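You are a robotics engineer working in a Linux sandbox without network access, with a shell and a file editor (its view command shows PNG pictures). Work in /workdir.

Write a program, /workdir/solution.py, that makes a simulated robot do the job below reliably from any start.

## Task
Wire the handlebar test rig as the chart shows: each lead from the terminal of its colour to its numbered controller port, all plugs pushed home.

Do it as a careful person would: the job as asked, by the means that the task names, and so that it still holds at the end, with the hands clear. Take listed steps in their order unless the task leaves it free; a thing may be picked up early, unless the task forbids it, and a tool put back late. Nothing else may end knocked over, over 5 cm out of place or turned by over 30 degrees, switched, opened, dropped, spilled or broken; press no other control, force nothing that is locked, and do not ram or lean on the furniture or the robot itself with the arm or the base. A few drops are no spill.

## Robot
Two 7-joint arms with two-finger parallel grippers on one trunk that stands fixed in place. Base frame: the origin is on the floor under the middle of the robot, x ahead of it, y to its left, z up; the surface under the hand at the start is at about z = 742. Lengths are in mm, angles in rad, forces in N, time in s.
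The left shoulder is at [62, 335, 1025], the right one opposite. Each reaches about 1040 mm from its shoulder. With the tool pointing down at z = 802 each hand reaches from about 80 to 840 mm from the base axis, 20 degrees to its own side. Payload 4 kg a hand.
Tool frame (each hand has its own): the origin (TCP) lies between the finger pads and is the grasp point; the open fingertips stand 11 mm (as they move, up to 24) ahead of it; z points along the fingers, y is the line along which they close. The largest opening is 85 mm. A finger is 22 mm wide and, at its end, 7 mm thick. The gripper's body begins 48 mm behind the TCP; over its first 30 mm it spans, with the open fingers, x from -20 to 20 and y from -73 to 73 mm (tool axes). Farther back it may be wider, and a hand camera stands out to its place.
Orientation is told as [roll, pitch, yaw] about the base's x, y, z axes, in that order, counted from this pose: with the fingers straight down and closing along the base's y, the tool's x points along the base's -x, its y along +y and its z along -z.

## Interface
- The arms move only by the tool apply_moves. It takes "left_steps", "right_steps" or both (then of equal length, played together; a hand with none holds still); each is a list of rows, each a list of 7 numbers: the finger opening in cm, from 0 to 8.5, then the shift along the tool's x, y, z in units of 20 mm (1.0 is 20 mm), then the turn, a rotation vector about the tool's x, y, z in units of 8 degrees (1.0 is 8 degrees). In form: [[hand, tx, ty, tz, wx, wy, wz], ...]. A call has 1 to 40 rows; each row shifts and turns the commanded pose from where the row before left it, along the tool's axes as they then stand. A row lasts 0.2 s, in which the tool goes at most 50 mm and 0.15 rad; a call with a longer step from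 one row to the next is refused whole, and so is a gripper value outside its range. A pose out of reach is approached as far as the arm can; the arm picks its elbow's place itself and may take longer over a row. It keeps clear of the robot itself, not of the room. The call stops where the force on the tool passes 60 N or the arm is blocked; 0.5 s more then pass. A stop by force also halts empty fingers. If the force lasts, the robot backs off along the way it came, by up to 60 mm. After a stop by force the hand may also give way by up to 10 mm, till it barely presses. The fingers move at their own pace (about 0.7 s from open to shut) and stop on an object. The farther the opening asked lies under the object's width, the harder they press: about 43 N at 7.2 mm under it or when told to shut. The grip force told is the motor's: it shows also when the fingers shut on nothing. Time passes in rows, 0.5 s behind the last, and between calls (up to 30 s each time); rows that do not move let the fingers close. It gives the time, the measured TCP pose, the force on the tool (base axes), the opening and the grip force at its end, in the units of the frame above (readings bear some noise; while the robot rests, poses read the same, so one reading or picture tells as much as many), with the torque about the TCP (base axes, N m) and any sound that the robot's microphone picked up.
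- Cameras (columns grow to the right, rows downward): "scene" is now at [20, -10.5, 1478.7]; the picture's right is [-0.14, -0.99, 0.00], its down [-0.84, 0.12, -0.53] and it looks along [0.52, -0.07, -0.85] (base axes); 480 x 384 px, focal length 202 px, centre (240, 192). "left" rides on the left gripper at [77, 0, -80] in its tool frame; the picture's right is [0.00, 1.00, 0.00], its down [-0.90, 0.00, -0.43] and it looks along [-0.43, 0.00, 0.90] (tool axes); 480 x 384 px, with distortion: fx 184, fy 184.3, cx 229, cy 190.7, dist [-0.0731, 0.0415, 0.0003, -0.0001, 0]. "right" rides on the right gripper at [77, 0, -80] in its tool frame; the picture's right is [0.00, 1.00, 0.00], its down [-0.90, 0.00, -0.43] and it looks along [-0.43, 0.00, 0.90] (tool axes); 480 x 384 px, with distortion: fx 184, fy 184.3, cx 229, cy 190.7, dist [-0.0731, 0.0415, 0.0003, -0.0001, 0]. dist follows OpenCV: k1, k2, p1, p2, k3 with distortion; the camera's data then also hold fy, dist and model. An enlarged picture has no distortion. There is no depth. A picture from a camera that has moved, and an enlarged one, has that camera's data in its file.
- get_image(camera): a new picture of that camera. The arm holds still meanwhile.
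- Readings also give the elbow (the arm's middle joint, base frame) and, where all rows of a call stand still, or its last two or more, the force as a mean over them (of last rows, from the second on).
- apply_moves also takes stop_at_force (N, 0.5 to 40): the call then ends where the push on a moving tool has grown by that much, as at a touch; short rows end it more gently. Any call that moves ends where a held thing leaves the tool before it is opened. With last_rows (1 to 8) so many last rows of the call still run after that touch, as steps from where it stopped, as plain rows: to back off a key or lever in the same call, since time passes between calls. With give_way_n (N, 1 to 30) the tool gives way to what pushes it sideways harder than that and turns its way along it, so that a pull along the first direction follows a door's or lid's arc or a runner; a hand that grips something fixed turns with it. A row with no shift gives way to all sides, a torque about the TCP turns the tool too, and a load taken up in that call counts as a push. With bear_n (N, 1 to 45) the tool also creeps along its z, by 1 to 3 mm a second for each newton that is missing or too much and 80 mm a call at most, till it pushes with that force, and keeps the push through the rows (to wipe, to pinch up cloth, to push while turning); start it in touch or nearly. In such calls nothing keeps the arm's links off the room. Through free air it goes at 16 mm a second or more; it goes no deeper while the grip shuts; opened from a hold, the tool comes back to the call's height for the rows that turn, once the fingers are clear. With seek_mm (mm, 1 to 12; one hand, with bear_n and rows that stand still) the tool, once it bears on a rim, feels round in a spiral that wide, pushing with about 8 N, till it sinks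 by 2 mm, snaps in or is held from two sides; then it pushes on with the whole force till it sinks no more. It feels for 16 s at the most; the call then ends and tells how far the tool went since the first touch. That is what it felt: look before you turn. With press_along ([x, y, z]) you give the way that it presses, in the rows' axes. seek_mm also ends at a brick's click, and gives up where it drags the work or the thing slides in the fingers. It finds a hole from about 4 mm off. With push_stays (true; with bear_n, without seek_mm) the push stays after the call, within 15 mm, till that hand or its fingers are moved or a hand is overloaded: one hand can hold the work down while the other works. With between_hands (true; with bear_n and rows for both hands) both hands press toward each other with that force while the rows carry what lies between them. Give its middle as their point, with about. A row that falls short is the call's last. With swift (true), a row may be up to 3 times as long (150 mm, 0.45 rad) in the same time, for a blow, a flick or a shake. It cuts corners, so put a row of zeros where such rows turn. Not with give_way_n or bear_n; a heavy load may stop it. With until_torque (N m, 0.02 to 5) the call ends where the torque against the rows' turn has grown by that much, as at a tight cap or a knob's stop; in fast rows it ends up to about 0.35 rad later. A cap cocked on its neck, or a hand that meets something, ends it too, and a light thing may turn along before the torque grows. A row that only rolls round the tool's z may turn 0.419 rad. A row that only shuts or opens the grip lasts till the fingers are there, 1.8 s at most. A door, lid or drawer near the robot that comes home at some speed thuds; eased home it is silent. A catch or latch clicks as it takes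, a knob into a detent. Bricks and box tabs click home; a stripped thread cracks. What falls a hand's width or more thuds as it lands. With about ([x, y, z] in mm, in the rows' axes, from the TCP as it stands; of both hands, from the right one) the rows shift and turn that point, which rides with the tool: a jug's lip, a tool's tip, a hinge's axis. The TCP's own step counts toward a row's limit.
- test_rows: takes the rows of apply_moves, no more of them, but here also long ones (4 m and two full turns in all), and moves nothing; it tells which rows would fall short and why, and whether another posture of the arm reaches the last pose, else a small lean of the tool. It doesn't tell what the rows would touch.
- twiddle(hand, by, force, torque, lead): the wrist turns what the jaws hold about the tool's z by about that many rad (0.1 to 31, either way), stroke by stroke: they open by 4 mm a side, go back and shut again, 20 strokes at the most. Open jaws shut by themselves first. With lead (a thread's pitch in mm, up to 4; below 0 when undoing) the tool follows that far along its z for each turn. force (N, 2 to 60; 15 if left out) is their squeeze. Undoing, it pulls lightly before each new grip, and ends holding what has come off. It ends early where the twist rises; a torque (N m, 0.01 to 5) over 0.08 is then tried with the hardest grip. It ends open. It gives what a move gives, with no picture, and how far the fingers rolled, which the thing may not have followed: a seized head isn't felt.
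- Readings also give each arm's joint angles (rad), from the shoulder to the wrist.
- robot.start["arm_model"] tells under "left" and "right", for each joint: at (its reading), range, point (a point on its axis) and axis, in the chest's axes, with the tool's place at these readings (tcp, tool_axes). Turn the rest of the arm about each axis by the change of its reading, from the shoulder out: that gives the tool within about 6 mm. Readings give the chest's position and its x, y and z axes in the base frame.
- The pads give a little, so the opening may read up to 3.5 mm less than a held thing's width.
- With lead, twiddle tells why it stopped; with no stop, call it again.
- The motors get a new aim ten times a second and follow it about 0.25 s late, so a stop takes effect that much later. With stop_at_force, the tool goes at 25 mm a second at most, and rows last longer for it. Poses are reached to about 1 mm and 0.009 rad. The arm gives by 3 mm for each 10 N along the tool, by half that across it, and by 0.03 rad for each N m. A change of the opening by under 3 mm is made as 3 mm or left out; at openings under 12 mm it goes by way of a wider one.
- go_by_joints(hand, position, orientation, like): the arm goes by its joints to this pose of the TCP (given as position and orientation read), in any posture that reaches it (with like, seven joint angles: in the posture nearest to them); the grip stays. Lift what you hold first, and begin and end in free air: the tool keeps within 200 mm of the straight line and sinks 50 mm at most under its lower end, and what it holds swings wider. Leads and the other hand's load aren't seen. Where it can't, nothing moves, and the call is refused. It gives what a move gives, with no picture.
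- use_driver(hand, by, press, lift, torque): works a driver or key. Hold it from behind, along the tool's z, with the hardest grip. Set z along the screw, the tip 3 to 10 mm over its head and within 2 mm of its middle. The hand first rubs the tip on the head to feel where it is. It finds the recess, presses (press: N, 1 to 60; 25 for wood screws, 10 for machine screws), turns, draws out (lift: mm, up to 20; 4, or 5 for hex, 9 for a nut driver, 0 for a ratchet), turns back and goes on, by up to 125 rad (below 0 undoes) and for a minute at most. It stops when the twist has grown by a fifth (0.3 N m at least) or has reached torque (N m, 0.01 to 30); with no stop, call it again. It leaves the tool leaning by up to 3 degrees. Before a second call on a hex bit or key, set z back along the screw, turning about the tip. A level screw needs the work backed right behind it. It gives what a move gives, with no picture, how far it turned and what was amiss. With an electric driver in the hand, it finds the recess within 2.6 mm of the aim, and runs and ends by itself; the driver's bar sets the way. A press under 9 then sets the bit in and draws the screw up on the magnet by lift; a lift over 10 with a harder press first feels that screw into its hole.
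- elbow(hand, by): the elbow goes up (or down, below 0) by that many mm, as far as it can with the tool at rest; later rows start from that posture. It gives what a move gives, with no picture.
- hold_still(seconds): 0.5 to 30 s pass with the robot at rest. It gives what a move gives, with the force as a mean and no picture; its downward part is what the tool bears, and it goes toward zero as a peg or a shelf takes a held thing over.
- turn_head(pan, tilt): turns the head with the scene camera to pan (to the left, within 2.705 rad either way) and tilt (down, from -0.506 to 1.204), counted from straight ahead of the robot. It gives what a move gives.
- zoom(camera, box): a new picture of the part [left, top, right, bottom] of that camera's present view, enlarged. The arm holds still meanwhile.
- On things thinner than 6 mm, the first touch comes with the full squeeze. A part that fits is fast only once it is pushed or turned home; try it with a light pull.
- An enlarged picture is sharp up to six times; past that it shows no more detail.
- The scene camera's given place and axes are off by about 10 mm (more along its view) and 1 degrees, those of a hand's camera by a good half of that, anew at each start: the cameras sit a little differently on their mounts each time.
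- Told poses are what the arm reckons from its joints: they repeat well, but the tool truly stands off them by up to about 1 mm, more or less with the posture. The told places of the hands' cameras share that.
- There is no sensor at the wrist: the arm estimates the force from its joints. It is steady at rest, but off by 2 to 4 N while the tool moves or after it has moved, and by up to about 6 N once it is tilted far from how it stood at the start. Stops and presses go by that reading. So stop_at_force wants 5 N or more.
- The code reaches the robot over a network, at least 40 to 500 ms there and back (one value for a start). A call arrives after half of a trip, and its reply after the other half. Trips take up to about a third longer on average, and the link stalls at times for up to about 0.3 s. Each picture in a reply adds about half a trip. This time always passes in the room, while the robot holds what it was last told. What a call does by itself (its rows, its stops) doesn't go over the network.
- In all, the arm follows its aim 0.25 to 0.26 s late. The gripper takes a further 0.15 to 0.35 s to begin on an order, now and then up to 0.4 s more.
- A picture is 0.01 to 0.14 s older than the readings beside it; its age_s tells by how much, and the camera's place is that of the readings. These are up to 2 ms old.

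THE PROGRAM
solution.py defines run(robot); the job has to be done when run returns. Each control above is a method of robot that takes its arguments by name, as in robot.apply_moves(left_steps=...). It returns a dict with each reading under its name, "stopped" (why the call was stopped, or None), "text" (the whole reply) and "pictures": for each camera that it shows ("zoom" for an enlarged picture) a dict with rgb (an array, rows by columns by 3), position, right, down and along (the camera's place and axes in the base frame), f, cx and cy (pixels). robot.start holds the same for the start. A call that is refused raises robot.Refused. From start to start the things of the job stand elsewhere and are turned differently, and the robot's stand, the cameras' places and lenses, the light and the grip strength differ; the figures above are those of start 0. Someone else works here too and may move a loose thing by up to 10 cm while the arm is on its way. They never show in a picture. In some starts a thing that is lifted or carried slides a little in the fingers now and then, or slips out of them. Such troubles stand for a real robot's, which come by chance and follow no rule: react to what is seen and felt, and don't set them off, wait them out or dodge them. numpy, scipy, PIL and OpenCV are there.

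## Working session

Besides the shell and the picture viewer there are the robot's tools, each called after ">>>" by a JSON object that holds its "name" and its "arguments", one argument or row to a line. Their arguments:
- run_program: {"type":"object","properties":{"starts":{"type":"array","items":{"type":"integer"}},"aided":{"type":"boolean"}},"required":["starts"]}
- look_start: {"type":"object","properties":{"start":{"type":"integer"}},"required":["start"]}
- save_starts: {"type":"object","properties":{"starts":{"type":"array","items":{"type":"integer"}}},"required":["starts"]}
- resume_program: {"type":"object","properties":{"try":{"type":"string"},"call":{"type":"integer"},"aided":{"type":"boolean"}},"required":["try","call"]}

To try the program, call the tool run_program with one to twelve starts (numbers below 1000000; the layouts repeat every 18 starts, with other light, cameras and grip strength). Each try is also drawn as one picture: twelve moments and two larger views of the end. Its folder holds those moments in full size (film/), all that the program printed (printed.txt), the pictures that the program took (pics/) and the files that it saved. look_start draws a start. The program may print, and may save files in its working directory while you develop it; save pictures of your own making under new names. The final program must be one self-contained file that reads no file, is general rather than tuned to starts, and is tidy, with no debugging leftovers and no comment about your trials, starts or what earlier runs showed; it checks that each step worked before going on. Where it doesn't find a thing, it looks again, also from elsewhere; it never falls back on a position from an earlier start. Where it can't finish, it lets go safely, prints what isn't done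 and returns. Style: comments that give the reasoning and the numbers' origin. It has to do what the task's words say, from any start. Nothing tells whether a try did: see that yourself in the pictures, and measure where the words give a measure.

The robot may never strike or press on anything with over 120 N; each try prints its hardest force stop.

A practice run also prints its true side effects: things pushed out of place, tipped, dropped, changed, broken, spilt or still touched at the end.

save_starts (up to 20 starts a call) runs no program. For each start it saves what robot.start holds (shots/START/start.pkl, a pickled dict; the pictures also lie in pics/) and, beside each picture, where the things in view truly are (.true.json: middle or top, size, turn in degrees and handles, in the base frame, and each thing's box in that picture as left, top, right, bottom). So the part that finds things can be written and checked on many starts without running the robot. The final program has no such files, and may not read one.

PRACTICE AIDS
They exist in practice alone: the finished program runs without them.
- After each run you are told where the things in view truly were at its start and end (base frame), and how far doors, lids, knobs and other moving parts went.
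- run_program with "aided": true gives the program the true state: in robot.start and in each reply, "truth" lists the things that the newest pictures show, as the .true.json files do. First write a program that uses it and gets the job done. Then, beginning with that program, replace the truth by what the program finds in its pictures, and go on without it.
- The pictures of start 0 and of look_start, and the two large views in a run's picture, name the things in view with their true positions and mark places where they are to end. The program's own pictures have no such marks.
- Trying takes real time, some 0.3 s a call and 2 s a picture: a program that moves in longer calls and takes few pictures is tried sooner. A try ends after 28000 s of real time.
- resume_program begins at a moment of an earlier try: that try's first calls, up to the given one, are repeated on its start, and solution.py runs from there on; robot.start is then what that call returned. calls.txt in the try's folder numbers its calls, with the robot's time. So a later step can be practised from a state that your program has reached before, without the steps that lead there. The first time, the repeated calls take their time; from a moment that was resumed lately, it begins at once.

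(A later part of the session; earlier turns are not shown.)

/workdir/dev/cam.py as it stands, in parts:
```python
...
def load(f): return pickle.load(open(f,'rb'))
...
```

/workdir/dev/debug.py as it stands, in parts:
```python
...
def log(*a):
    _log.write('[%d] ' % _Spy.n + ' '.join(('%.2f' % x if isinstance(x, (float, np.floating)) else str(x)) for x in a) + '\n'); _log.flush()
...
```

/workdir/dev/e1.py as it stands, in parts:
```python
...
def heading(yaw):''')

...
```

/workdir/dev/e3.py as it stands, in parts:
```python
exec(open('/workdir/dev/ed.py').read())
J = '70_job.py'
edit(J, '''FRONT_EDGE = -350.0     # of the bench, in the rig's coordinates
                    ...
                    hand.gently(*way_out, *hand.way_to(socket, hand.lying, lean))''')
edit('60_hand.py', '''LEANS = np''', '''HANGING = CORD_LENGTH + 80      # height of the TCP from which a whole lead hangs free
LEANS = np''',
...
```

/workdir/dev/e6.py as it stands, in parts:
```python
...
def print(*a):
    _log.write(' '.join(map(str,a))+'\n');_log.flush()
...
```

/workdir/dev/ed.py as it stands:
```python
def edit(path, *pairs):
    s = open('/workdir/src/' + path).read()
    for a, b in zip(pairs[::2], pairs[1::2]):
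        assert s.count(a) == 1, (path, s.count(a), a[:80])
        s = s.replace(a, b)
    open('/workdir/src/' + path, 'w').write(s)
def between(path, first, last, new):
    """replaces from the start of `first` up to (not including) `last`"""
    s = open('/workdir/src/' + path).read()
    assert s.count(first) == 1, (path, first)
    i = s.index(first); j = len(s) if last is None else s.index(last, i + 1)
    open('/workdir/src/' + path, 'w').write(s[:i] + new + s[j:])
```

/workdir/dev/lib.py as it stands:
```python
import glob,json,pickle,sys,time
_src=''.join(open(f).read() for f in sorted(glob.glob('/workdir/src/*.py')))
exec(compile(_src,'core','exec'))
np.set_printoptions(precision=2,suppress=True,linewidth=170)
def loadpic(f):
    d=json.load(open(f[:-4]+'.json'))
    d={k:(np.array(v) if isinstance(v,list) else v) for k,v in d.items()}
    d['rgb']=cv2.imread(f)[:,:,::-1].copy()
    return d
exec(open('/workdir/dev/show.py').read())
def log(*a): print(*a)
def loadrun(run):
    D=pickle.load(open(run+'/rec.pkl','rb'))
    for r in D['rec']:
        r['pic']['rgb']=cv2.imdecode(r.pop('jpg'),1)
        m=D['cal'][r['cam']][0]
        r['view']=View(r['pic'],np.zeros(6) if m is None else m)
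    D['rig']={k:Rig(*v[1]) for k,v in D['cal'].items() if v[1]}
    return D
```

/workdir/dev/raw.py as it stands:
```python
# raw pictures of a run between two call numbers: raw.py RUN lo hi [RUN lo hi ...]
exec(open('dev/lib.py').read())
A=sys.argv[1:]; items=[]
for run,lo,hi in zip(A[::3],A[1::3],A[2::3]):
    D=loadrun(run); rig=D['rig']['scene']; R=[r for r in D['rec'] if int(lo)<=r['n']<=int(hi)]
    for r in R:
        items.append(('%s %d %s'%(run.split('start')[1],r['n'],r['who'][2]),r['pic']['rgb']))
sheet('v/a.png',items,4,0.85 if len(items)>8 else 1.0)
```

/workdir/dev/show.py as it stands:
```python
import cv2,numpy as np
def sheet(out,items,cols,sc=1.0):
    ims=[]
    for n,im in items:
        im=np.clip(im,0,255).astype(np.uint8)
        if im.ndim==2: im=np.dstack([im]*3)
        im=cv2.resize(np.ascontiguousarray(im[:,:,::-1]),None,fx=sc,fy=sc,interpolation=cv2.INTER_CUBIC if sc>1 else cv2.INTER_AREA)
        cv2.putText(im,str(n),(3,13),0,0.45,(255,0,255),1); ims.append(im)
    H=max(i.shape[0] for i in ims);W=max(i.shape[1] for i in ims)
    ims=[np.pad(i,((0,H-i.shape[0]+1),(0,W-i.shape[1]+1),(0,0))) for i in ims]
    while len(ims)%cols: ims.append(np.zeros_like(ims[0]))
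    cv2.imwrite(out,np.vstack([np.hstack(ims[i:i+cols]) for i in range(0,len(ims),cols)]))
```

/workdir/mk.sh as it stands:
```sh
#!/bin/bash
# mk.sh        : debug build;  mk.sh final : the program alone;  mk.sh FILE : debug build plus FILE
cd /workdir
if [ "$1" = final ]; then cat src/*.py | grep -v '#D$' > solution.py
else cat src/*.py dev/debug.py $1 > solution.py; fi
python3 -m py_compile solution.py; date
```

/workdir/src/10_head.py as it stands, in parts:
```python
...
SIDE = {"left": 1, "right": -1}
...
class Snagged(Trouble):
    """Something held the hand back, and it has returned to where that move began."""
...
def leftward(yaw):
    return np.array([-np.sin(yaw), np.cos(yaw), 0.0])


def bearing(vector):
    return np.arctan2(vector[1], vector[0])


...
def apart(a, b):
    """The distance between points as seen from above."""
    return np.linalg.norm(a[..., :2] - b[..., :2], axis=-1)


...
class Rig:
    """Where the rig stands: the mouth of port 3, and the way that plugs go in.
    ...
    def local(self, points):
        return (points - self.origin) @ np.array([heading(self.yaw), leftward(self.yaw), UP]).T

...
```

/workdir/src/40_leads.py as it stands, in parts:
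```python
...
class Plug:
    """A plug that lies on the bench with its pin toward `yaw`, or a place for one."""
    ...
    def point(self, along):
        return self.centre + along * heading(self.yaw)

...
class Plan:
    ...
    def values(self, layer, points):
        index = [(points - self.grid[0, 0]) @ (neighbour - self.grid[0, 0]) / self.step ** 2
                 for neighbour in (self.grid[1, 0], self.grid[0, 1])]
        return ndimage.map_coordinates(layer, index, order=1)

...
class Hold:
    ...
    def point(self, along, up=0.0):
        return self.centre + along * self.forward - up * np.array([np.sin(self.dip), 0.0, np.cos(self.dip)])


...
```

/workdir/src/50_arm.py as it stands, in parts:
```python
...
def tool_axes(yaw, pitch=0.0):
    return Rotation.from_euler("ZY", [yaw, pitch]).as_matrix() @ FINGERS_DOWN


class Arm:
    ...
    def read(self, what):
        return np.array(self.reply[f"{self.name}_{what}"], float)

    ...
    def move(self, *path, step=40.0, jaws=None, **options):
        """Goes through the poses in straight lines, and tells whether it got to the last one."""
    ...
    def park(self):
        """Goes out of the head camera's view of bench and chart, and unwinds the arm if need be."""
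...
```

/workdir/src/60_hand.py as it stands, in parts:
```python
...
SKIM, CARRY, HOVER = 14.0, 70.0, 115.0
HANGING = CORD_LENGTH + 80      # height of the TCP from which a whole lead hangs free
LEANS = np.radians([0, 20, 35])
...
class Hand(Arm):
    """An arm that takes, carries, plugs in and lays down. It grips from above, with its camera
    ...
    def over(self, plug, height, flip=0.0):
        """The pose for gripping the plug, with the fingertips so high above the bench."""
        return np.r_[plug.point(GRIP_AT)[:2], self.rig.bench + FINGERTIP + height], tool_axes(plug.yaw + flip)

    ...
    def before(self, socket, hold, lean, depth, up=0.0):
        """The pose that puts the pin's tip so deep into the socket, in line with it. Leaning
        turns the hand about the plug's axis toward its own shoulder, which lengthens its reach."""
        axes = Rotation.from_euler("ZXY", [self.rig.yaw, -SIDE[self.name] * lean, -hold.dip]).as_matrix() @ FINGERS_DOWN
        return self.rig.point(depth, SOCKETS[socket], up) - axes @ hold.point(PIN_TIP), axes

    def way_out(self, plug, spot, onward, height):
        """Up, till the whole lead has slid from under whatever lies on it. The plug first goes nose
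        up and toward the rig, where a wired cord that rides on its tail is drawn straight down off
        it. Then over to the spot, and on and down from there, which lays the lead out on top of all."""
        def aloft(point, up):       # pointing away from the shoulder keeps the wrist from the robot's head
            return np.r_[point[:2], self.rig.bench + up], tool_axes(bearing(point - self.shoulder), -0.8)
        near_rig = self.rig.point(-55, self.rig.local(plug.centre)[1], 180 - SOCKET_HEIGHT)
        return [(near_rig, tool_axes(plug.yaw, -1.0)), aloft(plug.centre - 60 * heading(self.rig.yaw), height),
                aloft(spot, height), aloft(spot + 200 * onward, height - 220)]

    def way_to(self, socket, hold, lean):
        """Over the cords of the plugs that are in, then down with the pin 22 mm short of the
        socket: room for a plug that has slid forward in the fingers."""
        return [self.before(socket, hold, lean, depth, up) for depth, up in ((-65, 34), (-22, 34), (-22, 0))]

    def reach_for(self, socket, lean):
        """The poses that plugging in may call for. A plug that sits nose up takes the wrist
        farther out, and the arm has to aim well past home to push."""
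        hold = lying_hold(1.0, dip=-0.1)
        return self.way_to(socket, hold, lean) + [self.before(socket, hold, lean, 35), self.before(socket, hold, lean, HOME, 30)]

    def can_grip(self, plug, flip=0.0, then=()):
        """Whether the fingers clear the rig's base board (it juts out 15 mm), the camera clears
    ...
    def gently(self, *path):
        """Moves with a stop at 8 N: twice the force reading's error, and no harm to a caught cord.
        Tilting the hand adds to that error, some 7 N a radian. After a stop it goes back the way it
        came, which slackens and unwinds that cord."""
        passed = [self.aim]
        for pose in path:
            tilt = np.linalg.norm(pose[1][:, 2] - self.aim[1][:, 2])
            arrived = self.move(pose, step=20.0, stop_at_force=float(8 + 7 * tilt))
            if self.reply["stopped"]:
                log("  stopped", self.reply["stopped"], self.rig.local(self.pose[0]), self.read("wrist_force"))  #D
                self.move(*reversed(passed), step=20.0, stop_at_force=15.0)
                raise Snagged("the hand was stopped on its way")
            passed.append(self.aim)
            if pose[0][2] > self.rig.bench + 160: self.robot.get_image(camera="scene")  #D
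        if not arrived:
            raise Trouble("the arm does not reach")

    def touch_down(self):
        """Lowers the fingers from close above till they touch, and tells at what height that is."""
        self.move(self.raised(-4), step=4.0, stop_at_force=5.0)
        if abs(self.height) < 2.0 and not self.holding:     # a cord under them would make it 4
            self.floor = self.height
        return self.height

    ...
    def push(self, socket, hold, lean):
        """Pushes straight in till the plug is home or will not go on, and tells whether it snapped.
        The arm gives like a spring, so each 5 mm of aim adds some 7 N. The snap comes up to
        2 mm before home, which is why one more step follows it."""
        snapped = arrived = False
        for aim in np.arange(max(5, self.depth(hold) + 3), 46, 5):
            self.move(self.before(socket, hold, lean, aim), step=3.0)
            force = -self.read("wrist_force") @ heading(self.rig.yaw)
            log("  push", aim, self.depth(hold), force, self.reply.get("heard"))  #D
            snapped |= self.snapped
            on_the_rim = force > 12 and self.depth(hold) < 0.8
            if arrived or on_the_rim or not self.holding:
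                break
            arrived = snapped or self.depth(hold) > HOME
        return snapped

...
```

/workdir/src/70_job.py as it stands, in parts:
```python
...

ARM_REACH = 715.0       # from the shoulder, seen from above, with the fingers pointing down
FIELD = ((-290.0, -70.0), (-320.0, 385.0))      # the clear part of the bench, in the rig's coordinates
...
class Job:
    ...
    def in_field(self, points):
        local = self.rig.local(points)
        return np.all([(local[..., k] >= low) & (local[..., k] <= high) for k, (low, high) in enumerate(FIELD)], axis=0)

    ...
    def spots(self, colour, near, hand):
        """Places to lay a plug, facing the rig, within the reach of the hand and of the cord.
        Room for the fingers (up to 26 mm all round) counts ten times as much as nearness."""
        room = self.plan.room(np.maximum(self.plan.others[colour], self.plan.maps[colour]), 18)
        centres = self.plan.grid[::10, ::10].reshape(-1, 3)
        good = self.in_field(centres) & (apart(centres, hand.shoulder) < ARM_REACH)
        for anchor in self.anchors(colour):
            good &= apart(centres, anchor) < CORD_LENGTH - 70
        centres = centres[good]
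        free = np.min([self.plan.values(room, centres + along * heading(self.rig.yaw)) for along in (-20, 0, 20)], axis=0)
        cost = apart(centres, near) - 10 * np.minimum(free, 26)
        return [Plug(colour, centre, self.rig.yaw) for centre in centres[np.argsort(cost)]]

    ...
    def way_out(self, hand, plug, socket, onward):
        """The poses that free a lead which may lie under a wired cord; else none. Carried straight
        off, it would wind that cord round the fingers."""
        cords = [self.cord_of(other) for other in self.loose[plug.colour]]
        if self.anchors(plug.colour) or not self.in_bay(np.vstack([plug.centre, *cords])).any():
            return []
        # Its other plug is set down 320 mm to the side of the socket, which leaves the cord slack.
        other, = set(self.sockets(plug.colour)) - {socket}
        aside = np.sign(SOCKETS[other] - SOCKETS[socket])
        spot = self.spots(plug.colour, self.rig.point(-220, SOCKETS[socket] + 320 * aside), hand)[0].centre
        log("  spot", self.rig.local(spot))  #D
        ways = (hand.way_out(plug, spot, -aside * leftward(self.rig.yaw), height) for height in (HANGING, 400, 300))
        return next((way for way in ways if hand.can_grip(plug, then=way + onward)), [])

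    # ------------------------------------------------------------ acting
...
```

View /workdir/v/a.png

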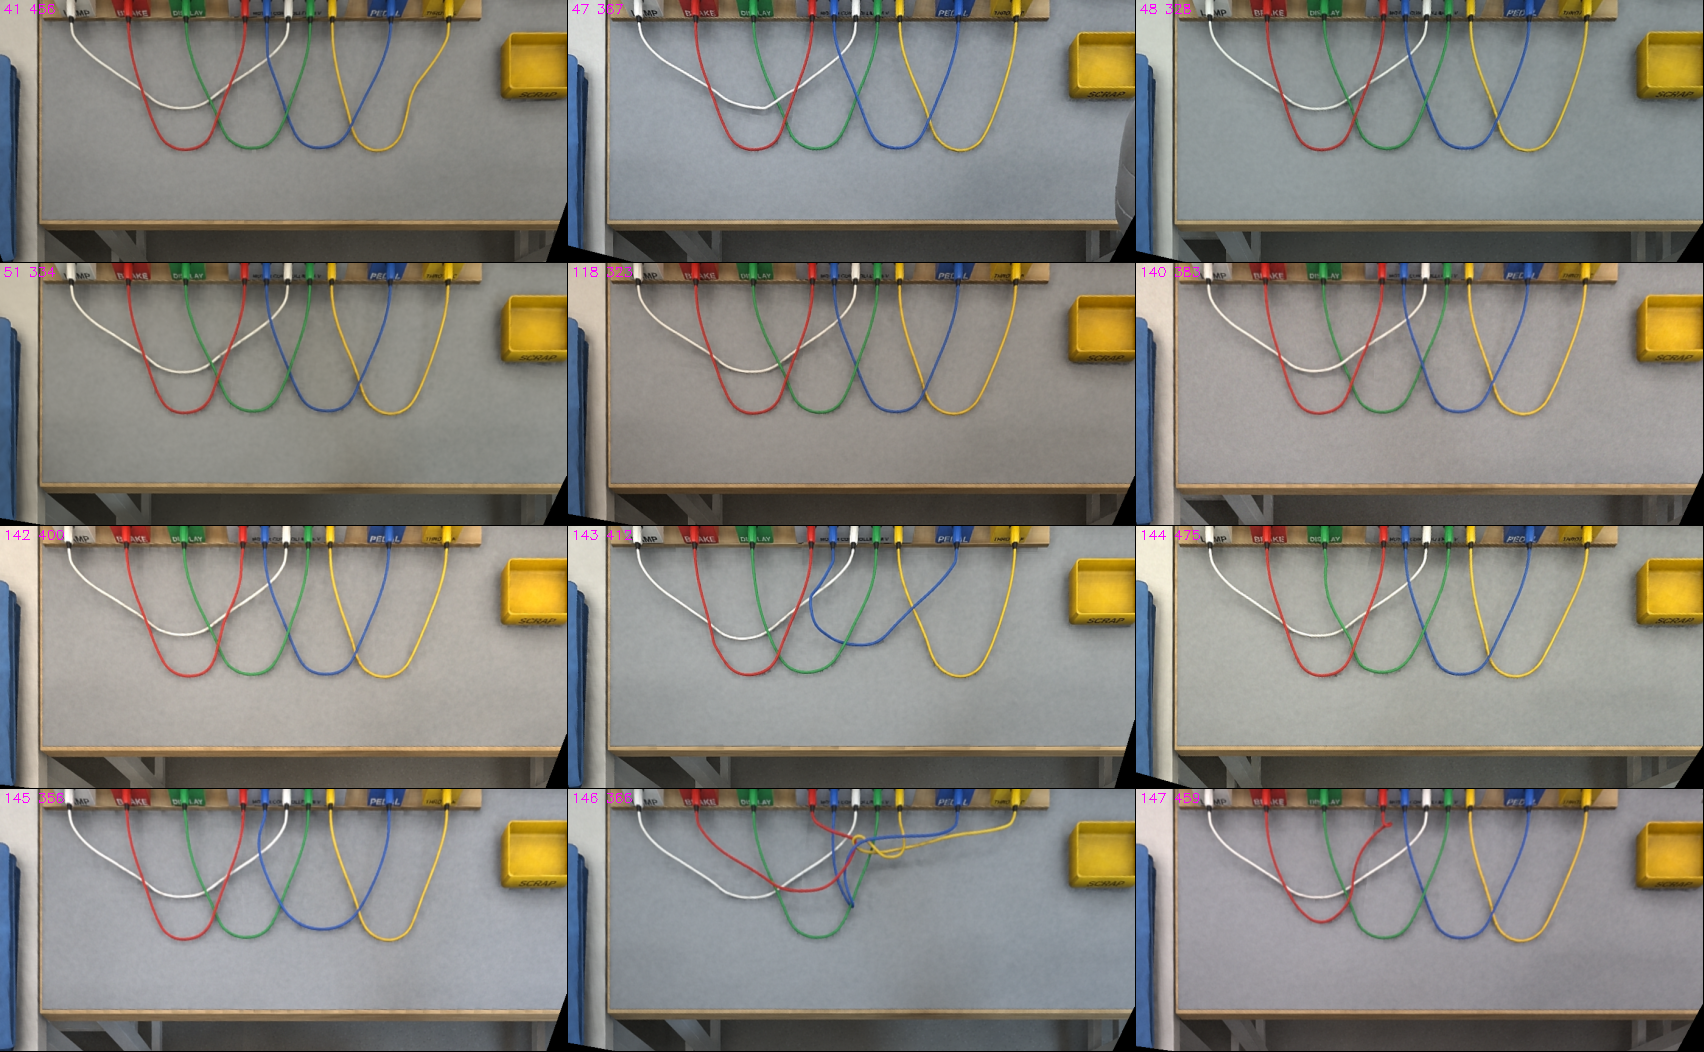

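```bash
cd /workdir && python3 - <<'E'
exec(open('dev/lib.py').read())
def show(run,lo,hi):
    D=loadrun(run); print(run)
    for r in D['rec']:
        if lo<=r['n']<=hi and r['who'][2]!='overview':
            s=r['state']; h='left' if abs(s['left_position'][1]-430)+abs(s['left_position'][0]-430)>10 else 'right'
            print(r['n'],r['who'][1][:8],h[0],np.round(s[h+'_position']),np.round(s[h+'_orientation'],1),np.round(s[h+'_joint angles'],1),np.round(s[h+'_elbow']))
show('runs/021_start140',274,346); show('runs/021_start118',255,290); show('runs/021_start144',92,125); show('runs/021_start146',286,330)
import pickle
st=pickle.load(open(sorted(__import__('glob').glob('shots/*/start.pkl'))[0],'rb'))
for h in ('left','right'):
    m=st['arm_model'][h]; print(h, m.keys() if isinstance(m,dict) else m)
    print(m)
E
python3 dev/lg.py runs/021_start146 | tail -9 | cut -c1-900
```

```text
runs/021_start140
276 look_dow r [ 615. -301.  881.] [-0.   0.  -0.4] [-0.3  0.8 -0.7  1.3  0.5  1.2  2.4] [ 355. -423. 1310.]
282 look_in_ r [ 564. -283.  768.] [ 0.  -0.  -0.4] [-0.2  0.9 -0.6  1.6  0.6  0.8  2.2] [ 375. -417. 1290.]
285 connect r [ 632. -284.  923.] [ 0.  -1.  -0.4] [ 0.3  0.6 -0.1  2.1  2.1  0.8  0.5] [ 279. -259. 1377.]
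287 connect r [ 507. -283. 1242.] [-0.  -0.8  0.1] [ 0.5 -0.2  0.3  1.7  0.2  0.8  3. ] [ -20. -380. 1435.]
289 connect r [ 417. -151. 1241.] [-0.  -0.8  0.5] [ 1.  -0.4  0.3  1.8  0.3  0.9  2.9] [ -17. -457. 1418.]
291 connect r [ 416.   49. 1021.] [-0.  -0.8  0.8] [ 2.8 -0.6  1.6  2.2  1.6  0.7  1.7] [ 273. -392. 1382.]
312 look_dow l [642. 147. 883.] [0.  0.  0.2] [ 0.   1.  -0.7  1.1  0.6  1.3  2.3] [ 400.  329. 1272.]
319 look_in_ l [587. 138. 779.] [0.  0.  0.2] [ 0.   1.  -0.6  1.4  0.6  1.   2.2] [ 408.  328. 1261.]
323 look_in_ l [586. 137. 770.] [-0.   0.   0.2] [ 0.   1.  -0.6  1.4  0.6  1.   2.2] [ 411.  329. 1257.]
326 connect l [632. 136. 923.] [ 0.  -1.   0.2] [ 0.6  0.6 -0.1  2.   2.   0.8  0.6] [ 269.  202. 1367.]
328 connect l [ 531.  137. 1244.] [-0.  -0.8 -0.4] [ 1.1 -0.1  0.6  1.6  0.1  0.8  3.1] [  47.  369. 1444.]
330 connect l [ 449. -140. 1245.] [-0.  -0.8 -0.9] [ 3.1 -0.5  1.6  1.4  0.9  1.   2.6] [ 249.  335. 1401.]
332 connect l [ 426.   -9. 1025.] [ 0.  -0.8 -0.8] [ 2.7 -0.3  1.8  2.2  1.3  0.3  1.9] [ 155.  365. 1434.]
336 look_in_ l [635. 142. 807.] [ 0. -0.  0.] [ 3.  -1.1  2.2  1.2  0.9  1.2  2.3] [ 434.  363. 1214.]
runs/021_start118
257 look_dow r [ 571. -237.  880.] [ 0.  -0.   0.3] [-0.3  0.8 -0.9  1.5  0.7  1.2  2.7] [ 352. -430. 1311.]
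263 look_in_ r [ 520. -254.  767.] [ 0.  -0.   0.3] [-0.3  0.9 -0.8  1.8  0.8  0.8  2.5] [ 372. -438. 1286.]
266 connect r [ 581. -251.  923.] [ 0.  -1.   0.3] [ 0.4  0.5  0.6  2.4  0.6 -0.9  2.7] [ 260. -242. 1384.]
268 connect r [ 462. -252. 1243.] [ 0.  -0.8  0.2] [-0.3 -0.3 -0.3  1.8  2.9 -0.9  0.3] [ -69. -303. 1424.]
270 connect r [ 365. -152. 1242.] [ 0.  -0.8  0.5] [-0.1 -0.5 -0.2  1.8  2.7 -1.   0.4] [-129. -325. 1401.]
272 connect r [ 363.   50. 1023.] [ 0.  -0.8  0.9] [ 0.8  0.1 -0.1  2.2  3.  -0.1  0.1] [  84. -315. 1445.]
276 look_in_ r [583. 184. 803.] [ 0.3 -0.   0. ] [ 0.8  1.1  0.3  0.9  2.5 -1.  -0.4] [ 334.  -72. 1213.]
runs/021_start144
94 look_dow r [ 626. -194.  881.] [-0.  -0.  -0.2] [-0.1  0.9 -0.7  1.2  0.6  1.2  2.4] [ 382. -365. 1293.]
100 look_in_ r [ 569. -185.  767.] [ 0.  -0.  -0.2] [-0.1  0.9 -0.6  1.5  0.7  0.9  2.2] [ 397. -362. 1274.]
103 connect r [ 581. -186.  922.] [ 0.  -1.  -0.2] [ 0.5  0.6 -0.2  2.3  2.1  0.9  0.4] [ 260. -238. 1383.]
105 connect r [ 515. -187. 1242.] [ 0.  -0.8  0.3] [ 0.7 -0.2  0.3  1.7  0.1  0.8  3.1] [  13. -377. 1440.]
107 connect r [ 426. -132. 1242.] [-0.  -0.8  0.5] [ 1.  -0.3  0.3  1.8  0.3  0.9  2.9] [  -6. -445. 1424.]
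109 connect r [ 426.   69. 1022.] [-0.  -0.8  0.8] [ 2.9 -0.6  1.7  2.1  1.6  0.6  1.8] [ 272. -372. 1386.]
116 lower r [460.  98. 969.] [ 0.2 -0.6  0.5] [ 3.1 -0.9  1.6  1.9  1.5  1.   1.8] [ 391. -345. 1284.]
120 lower r [461.  97. 968.] [ 0.2 -0.6  0.5] [ 3.1 -0.9  1.6  1.9  1.5  1.   1.8] [ 396. -346. 1277.]
runs/021_start146
288 look_dow r [ 617. -254.  880.] [-0.  -0.   0.3] [-0.2  0.8 -0.6  1.3  0.5  1.2  3. ] [ 362. -394. 1311.]
294 look_in_ r [ 565. -270.  768.] [ 0.  -0.   0.4] [-0.3  0.9 -0.6  1.6  0.7  0.8  2.9] [ 380. -420. 1283.]
297 connect r [ 582. -269.  923.] [ 0.  -1.   0.3] [ 0.1  0.5  0.2  2.4  0.6 -0.8  2.9] [ 261. -319. 1394.]
299 connect r [ 510. -271. 1243.] [ 0.  -0.8  0.1] [-0.5 -0.2 -0.4  1.7  2.9 -0.9  0.3] [ -23. -296. 1436.]
301 connect r [ 366. -153. 1243.] [ 0.  -0.8  0.5] [-0.2 -0.5 -0.3  1.8  2.6 -1.1  0.6] [-132. -291. 1397.]
303 connect r [ 365.   47. 1024.] [ 0.  -0.8  0.9] [-1.1 -0.3 -1.7  2.2  1.7 -0.4  1.4] [  -1. -231. 1429.]
307 look_in_ r [584. 182. 805.] [ 0.4 -0.   0. ] [-2.2 -1.2 -2.1  0.9  1.8 -1.3 -0.1] [ 284.    1. 1157.]
318 look_in_ r [613. 188. 802.] [0.3 0.1 0.1] [-2.4 -1.4 -2.1  0.3  1.8 -1.5 -0.4] [ 363.  -47. 1095.]
321 look_in_ r [619. 181. 804.] [0.3 0.1 0.1] [-2.5 -1.4 -2.   0.1  1.7 -1.6 -0.5] [ 388.  -71. 1075.]
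323 look_in_ r [596. 176. 802.] [ 0.3 -0.  -0. ] [-2.2 -1.3 -1.9  0.8  1.7 -1.4 -0.2] [ 288.   10. 1122.]
left dict_keys(['at', 'range', 'point', 'axis', 'slides', 'tcp', 'tool_axes'])
{'at': [0.35378, 0.39165, -0.33301, 1.22958, 0.12409, 1.54008, 2.47156], 'range': [[-3.05433, 3.05433], [-2.19911, 2.19911], [-3.05433, 3.05433], [0.03491, 2.53073], [-3.05433, 3.05433], [-2.04204, 2.04204], [-3.05433, 3.05433]], 'point': [[60.0, 330.0, -128.4], [61.9, 335.0, 0.0], [139.4, 313.2, 194.4], [210.8, 280.4, 389.7], [370.6, 146.5, 384.1], [453.7, 80.9, 380.8], [453.5, 80.6, 213.4]], 'axis': [[0.0, 0.0, -1.0], [0.3465, 0.9381, 0.0], [0.3581, -0.1323, 0.9243], [0.6108, 0.7819, -0.1248], [0.7853, -0.6184, -0.0307], [0.6186, 0.7857, -0.0011], [-0.0007, -0.0008, -1.0]], 'slides': [False, False, False, False, False, False, False], 'tcp': [453.4, 80.5, 71.3], 'tool_axes': [[-1.0, -0.0029, 0.0007], [-0.0029, 1.0, -0.0008], [-0.0007, -0.0008, -1.0]]}
right dict_keys(['at', 'range', 'point', 'axis', 'slides', 'tcp', 'tool_axes'])
{'at': [0.50981, 0.36181, 1.01788, 1.47515, -0.30735, 1.47219, -2.63318], 'range': [[-3.05433, 3.05433], [-2.19911, 2.19911], [-3.05433, 3.05433], [0.03491, 2.53073], [-3.05433, 3.05433], [-2.04204, 2.04204], [-3.05433, 3.05433]], 'point': [[60.0, -330.0, -128.4], [62.6, -334.7, 0.0], [130.7, -303.9, 196.8], [198.5, -262.2, 391.6], [382.6, -357.7, 369.7], [474.8, -408.9, 359.6], [475.3, -408.9, 192.1]], 'axis': [[0.0, 0.0, 1.0], [-0.488, 0.8728, 0.0], [-0.3089, -0.1727, -0.9353], [0.4384, 0.8468, -0.3012], [-0.8696, 0.4843, 0.0958], [0.4866, 0.8736, 0.0], [-0.0024, 0.0013, 1.0]], 'slides': [False, False, False, False, False, False, False], 'tcp': [475.6, -409.1, 50.1], 'tool_axes': [[-1.0, -0.0003, -0.0024], [-0.0003, 1.0, -0.0013], [0.0024, -0.0013, -1.0]]}
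[258] loose {r[(-77,-272,-10,0.87),(-66,-208,18,0.9)],g[(-244,237,98,0.96)]}
[258] green green left 0 |out [] |[-245.36 236.92] 101.37 1 |grip 1.25 12.0 |h [0.12 1.8 ] -1.61 miss 0.29 |h [1.95 0.72] -1.02 miss 0.28 |push 1.4@4 2.9@10 4.2@16 5.7@23 6.0@30 10.2@31! 10.5@34
[286] loose {r[(-77,-273,-10,0.86),(-66,-208,18,0.92)]}
[286] red red right 20 |spot [-270. -90. -36.] |out [array([-126.54, -207.21, 458. ])] |[-66.95 -206.97] 20.77 1 |grip 0.72 12.0 |h [1.27 0.45] -0.53 miss 0.45 |h [1. 0.37] -0.12 miss 0.23 |push 1.3@4 1.4@12 1.8@20 1.6@27 1.7@27 1.8@27 1.8@29
[316] STOP stopped in row 2 (right hand): the arm was blocked; the commanded pose is now the measured one |push 1.9@-0
[317] STOP stopped in row 14 (right hand): the arm was blocked; the commanded pose is now the measured one |push 2.0@1 |h [1.9 -0.19] -1.08 miss 0.01 |SHORT |seek 7.07 None None |h [2.1 -0.28] -1.65 miss 0.12 |h [1.77 -0.08] -0.76 miss 0.32 |push 5.9@12 10.6@12! 11.0@22 |SHORT
[335] loose {r[(-83,-109,-22,0.51)]}
[335] red 1 right 0 |out [] |[-85.21 -107.04] -22.21 1 |brush [3.91 1.64] -0.28 |grip 0.62 12.9 |h [-1.12 0.14] 1.88 miss 0.11 |h [-0.22 -0.65] 2.15 miss 0.07 |push 2.6@6 4.7@12 7.4@16 10.0@20! 10.3@28
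[366] loose {}
```

```bash
cd /workdir && python3 dev/raw.py runs/021_start146 286 345 runs/021_start140 274 300
```

```text
(no output)
```

View /workdir/v/a.png

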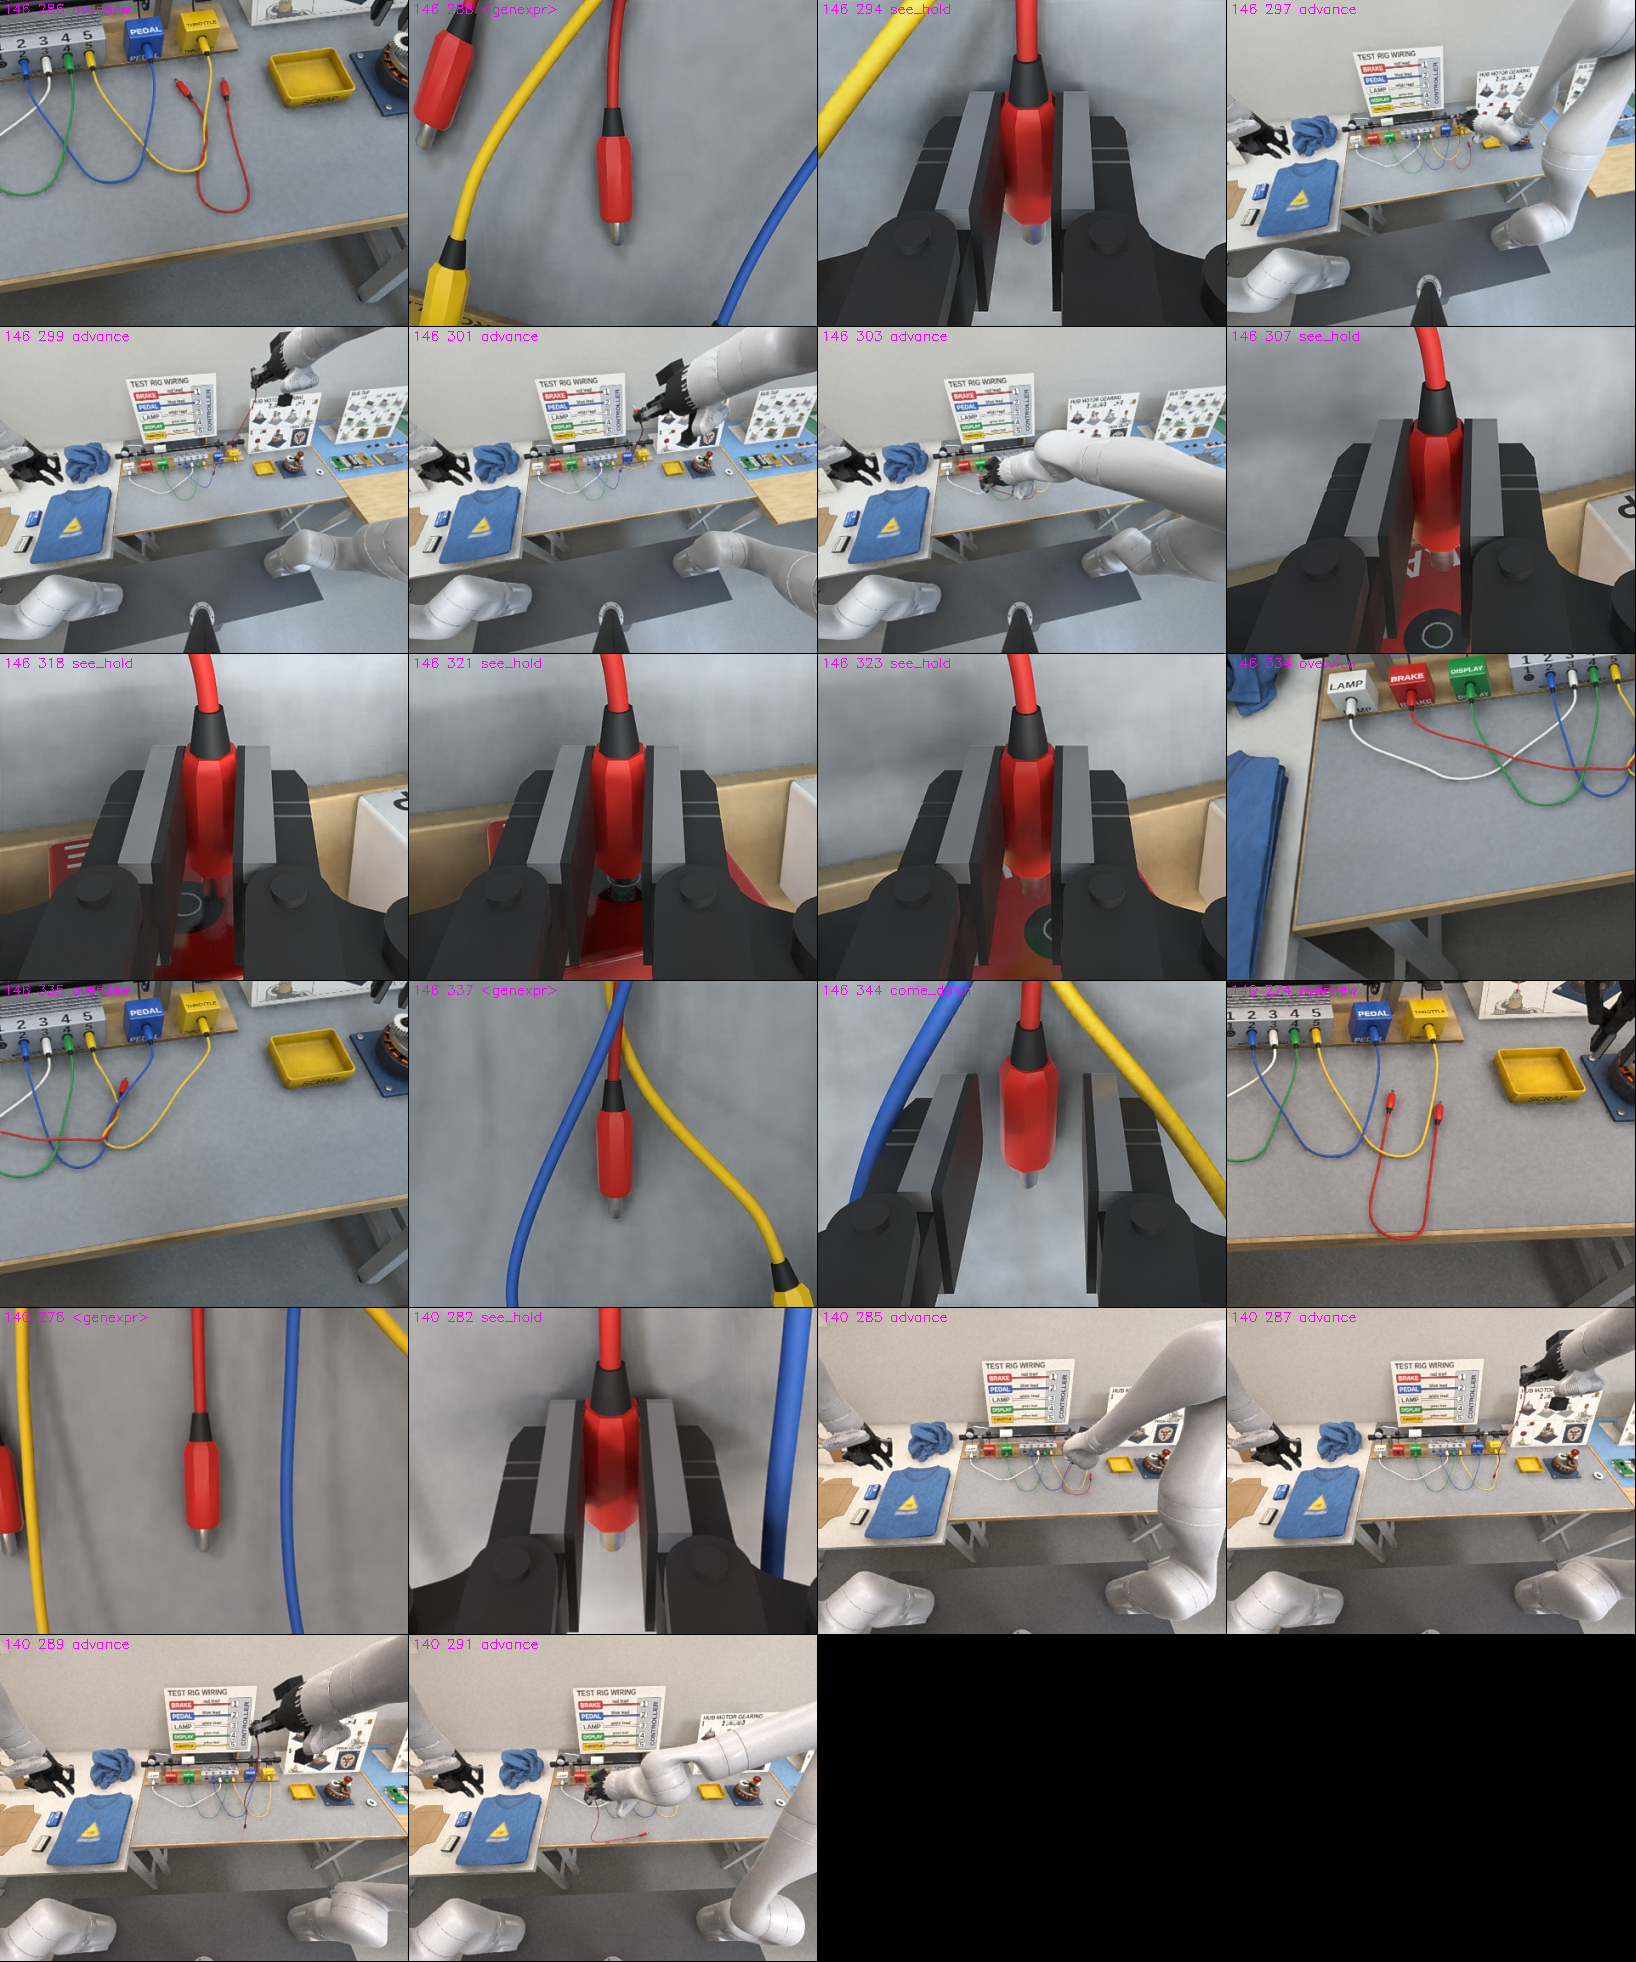

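```bash
cd /workdir && python3 - <<'E'
exec(open('/workdir/dev/ed.py').read())
between('60_hand.py','    def way_out(self, plug, spot','    def way_to(','''    def aloft(self, point, up):
        """A pose high over a point. The hand points away from the shoulder and leans so that the wrist,
        310 mm behind the TCP, is 380 mm from it. Nearer, the upper arm would pass through the upright,
        and the arm would come down again wound up to the end of its first joint."""
        lean = np.arcsin(np.clip((apart(point, self.shoulder) - 380) / 310, 0, 0.84))
        return np.r_[point[:2], self.rig.bench + up], tool_axes(bearing(point - self.shoulder), -lean)

    def way_out(self, plug, spot, onward):
        """Up, till the whole lead has slid from under whatever lies on it. The plug first goes nose
        up and toward the rig, where a wired cord that rides on its tail is drawn straight down off
        it. Then over to the spot, and on and down from there, which lays the lead out on top of all."""
        near_rig = self.rig.point(-55, self.rig.local(plug.centre)[1])
        return [self.aloft(near_rig, 180), self.aloft(near_rig - 70 * heading(self.rig.yaw), HANGING),
                self.aloft(spot, HANGING), self.aloft(spot + 200 * onward, HANGING - 220)]

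''')
between('60_hand.py','            arrived = self.move(pose, step=20.0, stop_at_force=float','    def touch_down','''            arrived = self.move(pose, step=20.0, stop_at_force=float(8 + 7 * tilt))
            if self.reply["stopped"] or (pose is path[-1] and not arrived):
                log("  stopped", self.reply["stopped"], self.rig.local(self.pose[0]), self.read("wrist_force"))  #D
                self.move(*reversed(passed), step=20.0, stop_at_force=15.0)
                raise Snagged("the hand was stopped on its way")
            passed.append(self.aim)
            if pose[0][2] > self.rig.bench + 160 and self.holding: self.robot.get_image(camera="scene")  #D

''')
edit('60_hand.py','''            self.move(self.before(socket, hold, lean, aim), step=3.0)
''','''            moved = self.move(self.before(socket, hold, lean, aim), step=3.0)
''','if arrived or on_the_rim or not self.holding:','if arrived or on_the_rim or not moved or not self.holding:')
edit('70_job.py','''        ways = (hand.way_out(plug, spot, -aside * leftward(self.rig.yaw), height) for height in (HANGING, 400, 300))
        return next((way for way in ways if hand.can_grip(plug, then=way + onward)), [])
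''','''        way = hand.way_out(plug, spot, -aside * leftward(self.rig.yaw))
        return way if hand.can_grip(plug, then=way + onward) else []
''',
'''ARM_REACH = 715.0       # from the shoulder, seen from above, with the fingers pointing down''',
'''ARM_REACH = (350.0, 715.0)      # from the shoulder, seen from above, with the fingers pointing down''',
'''        good = self.in_field(centres) & (apart(centres, hand.shoulder) < ARM_REACH)
''','''        reach = apart(centres, hand.shoulder)
        good = self.in_field(centres) & (reach > ARM_REACH[0]) & (reach < ARM_REACH[1])
''')
E
cat > dev/x_post.py <<'E'

def run(robot):
    import numpy as np
    t=[x for x in robot.start['truth'] if 'plug' in x['name']] if False else None
    hands={n:Hand(robot,n) for n in SIDE}
    for h in hands.values(): h.park()
    out=open('post.txt','w')
    for face,p3 in ((637,-160),(637,-10),(687,40),(687,-160)):
        rig=Rig(np.array([face-0.0,p3,784.0+130]),0.0)      # all 130 mm higher would alter the postures, so only the low poses are raised
        rig=Rig(np.array([face-0.0,p3,784.0]),0.0)
        for h in hands.values(): h.rig=rig
        for name,(i,l,y),sock,spot,on in (('right',(-100,-270,0),'red',(-275,-80),1),('left',(-130,-180,0),'red',(-270,-50),1),('right',(-90,150,20),'blue',(-235,145),-1),
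                ('left',(-85,280,-20),4,(-235,280),-1),('right',(-120,190,20),4,(-220,215),-1),('right',(-63,-25,-10),'white',(-235,50),1),('left',(-90,50,20),'white',(-235,50),1)):
            h=hands[name]; plug=Plug('red',rig.point(i,l,-36),np.radians(y)); sp=rig.point(*spot,-36)
            lean=next((a for a in LEANS if h.can_grip(plug,then=h.reach_for(sock,a))),None)
            if lean is None or not 350<apart(sp,h.shoulder)<715: print(face,p3,name,sock,'n/a',lean,round(apart(sp,h.shoulder)),file=out,flush=True); continue
            way=h.way_out(plug,sp,on*leftward(0.0)); ok=h.can_grip(plug,then=way+h.reach_for(sock,lean))
            h.move(h.over(plug,HOVER),h.over(plug,CARRY),jaws=0.0)
            js=[]
            for pose in way+[h.before(sock,h.lying,lean,-130,40)]:
                a=h.move(pose,step=20.0); j=h.read('joint angles'); js.append(('' if a else 'SHORT')+'%.1f,%.1f,%.1f,%.1f'%(j[0],j[1],j[4],j[5]))
            print(face,p3,name,sock,ok,' | '.join(js),file=out,flush=True)
            h.park()
E
./mk.sh dev/x_post.py
```

```text
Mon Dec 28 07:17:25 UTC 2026
```

>>> {"name": "run_program", "arguments": {
  "starts": [140],
  "aided": true
}}

```text
start 140: the program ran to its end; ended at 614 s after 224 calls; force stops 0; side effects: none; picture: runs/022_start140/film.png
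truly, at the start (base frame, mm): white rig lead middle [516.0, -32.0, 745.0]; white lead plug middle [647.0, -4.0, 748.0], turned -94.0 degrees; white lead plug middle [642.0, -76.0, 748.0], turned -94.0 degrees; red rig lead middle [434.0, -273.0, 745.0]; red lead plug middle [567.0, -283.0, 748.0], turned -110.0 degrees; red lead plug middle [543.0, -351.0, 748.0], turned -110.0 degrees; green rig lead middle [442.0, 145.0, 745.0]; green lead plug middle [550.0, 224.0, 748.0], turned -69.0 degrees; green lead plug middle [575.0, 156.0, 748.0], turned -70.0 degrees; blue rig lead middle [410.0, 11.0, 745.0]; blue lead plug middle [543.0, 16.0, 748.0], turned -103.0 degrees; blue lead plug middle [527.0, -54.0, 748.0], turned -104.0 degrees; yellow rig lead middle [441.0, -142.0, 745.0]; yellow lead plug middle [574.0, -131.0, 748.0], turned -101.0 degrees; yellow lead plug middle [561.0, -202.0, 748.0], turned -101.0 degrees; folded blue t-shirt middle [456.0, 464.0, 769.0], turned -89.0 degrees
truly, at the end (base frame, mm): white rig lead middle [516.0, -32.0, 745.0]; white lead plug middle [647.0, -4.0, 748.0], turned -94.0 degrees; white lead plug middle [642.0, -76.0, 748.0], turned -94.0 degrees; red rig lead middle [434.0, -273.0, 745.0]; red lead plug middle [567.0, -283.0, 748.0], turned -110.0 degrees; red lead plug middle [543.0, -351.0, 748.0], turned -110.0 degrees; green rig lead middle [442.0, 145.0, 745.0]; green lead plug middle [550.0, 224.0, 748.0], turned -69.0 degrees; green lead plug middle [575.0, 156.0, 748.0], turned -70.0 degrees; blue rig lead middle [410.0, 11.0, 745.0]; blue lead plug middle [543.0, 16.0, 748.0], turned -103.0 degrees; blue lead plug middle [527.0, -54.0, 748.0], turned -104.0 degrees; yellow rig lead middle [441.0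, -142.0, 745.0]; yellow lead plug middle [574.0, -131.0, 748.0], turned -101.0 degrees; yellow lead plug middle [561.0, -202.0, 748.0], turned -101.0 degrees; folded blue t-shirt middle [456.0, 464.0, 769.0], turned -89.0 degrees
```

```bash
cd /workdir && cat runs/022_start140/post.txt
```

```text
637 -160 right red n/a 0.3490658503988659 315
637 -160 left red n/a None 625
637 -160 right blue True -0.1,0.8,2.2,0.6 | -0.2,0.5,0.7,1.3 | 0.0,0.5,0.6,1.7 | -0.6,0.5,0.6,1.4 | -0.6,0.8,0.9,1.0
637 -160 left 4 True -0.0,0.5,1.3,0.3 | -0.3,0.4,0.5,1.5 | -0.1,0.4,0.4,1.9 | 0.1,0.4,0.8,0.7 | 0.2,1.0,0.6,0.5
637 -160 right 4 True -0.1,0.9,2.4,0.8 | -0.2,0.5,0.9,1.2 | 0.0,0.5,0.7,1.5 | -0.4,0.6,0.7,1.4 | -0.3,0.8,0.9,1.0
637 -160 right white True -0.4,0.7,1.3,0.6 | -0.4,0.5,0.7,1.7 | -0.1,0.5,0.6,2.0 | 0.0,0.6,1.0,0.8 | 0.3,1.1,0.8,0.9
637 -160 left white True 0.2,0.8,2.5,0.6 | -0.1,0.3,0.7,0.7 | 0.1,0.4,0.6,1.2 | -0.2,0.4,0.5,1.2 | -0.2,0.7,0.6,0.9
637 -10 right red True -0.7,0.7,1.2,0.7 | -0.6,0.5,0.7,1.8 | -0.0,0.5,0.6,2.0 | 0.1,0.6,1.0,0.9 | 0.3,1.1,0.8,0.6
637 -10 left red True 0.4,0.9,2.5,0.5 | 1.5,0.4,2.4,-0.6 | 1.6,0.2,2.8,-1.5 | 1.5,0.3,2.9,-1.3 | 0.9,0.7,2.4,-1.0
637 -10 right blue True 0.1,1.0,2.4,0.7 | -0.1,0.5,1.1,0.8 | 0.1,0.5,0.9,1.2 | -0.3,0.6,0.7,1.3 | -0.3,0.8,0.8,1.1
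637 -10 left 4 n/a 0.0 346
637 -10 right 4 True 0.2,0.9,2.3,0.6 | 0.1,0.5,1.0,0.8 | 0.1,0.4,1.0,0.7 | -0.1,0.5,0.8,1.0 | 0.1,0.9,0.7,1.1
637 -10 right white n/a None 506
637 -10 left white True 0.1,0.5,2.2,0.3 | 1.3,0.2,2.8,-1.3 | 1.4,0.3,2.8,-1.7 | 1.2,0.2,2.9,-1.2 | 0.6,0.7,2.4,-0.9
687 40 right red n/a None 458
687 40 left red True 0.3,0.9,2.5,0.5 | 1.4,0.3,2.5,-0.6 | 1.5,0.2,2.8,-1.5 | 1.2,0.3,2.8,-1.3 | 0.7,0.8,2.4,-1.0
687 40 right blue n/a None 650
687 40 left 4 True -0.2,0.5,1.1,0.1 | -0.7,0.3,0.4,1.5 | -0.6,0.3,0.3,1.9 | -0.3,0.4,0.5,1.1 | -0.0,0.9,0.5,0.7
687 40 right 4 n/a None 716
687 40 right white n/a None 577
687 40 left white True -0.1,0.7,2.4,0.5 | 1.3,0.3,2.7,-1.2 | 1.3,0.3,2.8,-1.7 | 1.0,0.4,2.8,-1.3 | 0.5,0.8,2.4,-1.0
687 -160 right red True -0.4,0.5,1.5,0.2 | -0.9,0.4,0.5,1.5 | -0.5,0.3,0.4,2.0 | -0.2,0.5,0.6,1.1 | 0.2,1.0,0.6,0.8
687 -160 left red n/a None 650
687 -160 right blue True -0.1,0.8,2.5,0.7 | -0.3,0.4,0.7,1.0 | -0.1,0.4,0.6,1.6 | -0.6,0.5,0.5,1.3 | -0.5,0.8,0.7,1.0
687 -160 left 4 n/a None 445
687 -160 right 4 True -0.0,0.9,2.5,0.7 | -0.3,0.4,0.8,0.8 | -0.1,0.4,0.6,1.2 | -0.4,0.5,0.6,1.1 | -0.2,0.8,0.7,1.0
687 -160 right white True -0.1,0.5,1.9,0.2 | -0.5,0.4,0.5,1.4 | -0.2,0.4,0.5,1.8 | 0.1,0.4,0.9,0.5 | 0.2,1.1,0.6,0.6
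687 -160 left white True 0.3,0.8,2.5,0.5 | 1.4,0.3,2.6,-0.6 | 1.6,0.2,2.8,-0.9 | 1.3,0.3,2.8,-1.0 | 0.8,0.8,2.4,-1.0
```

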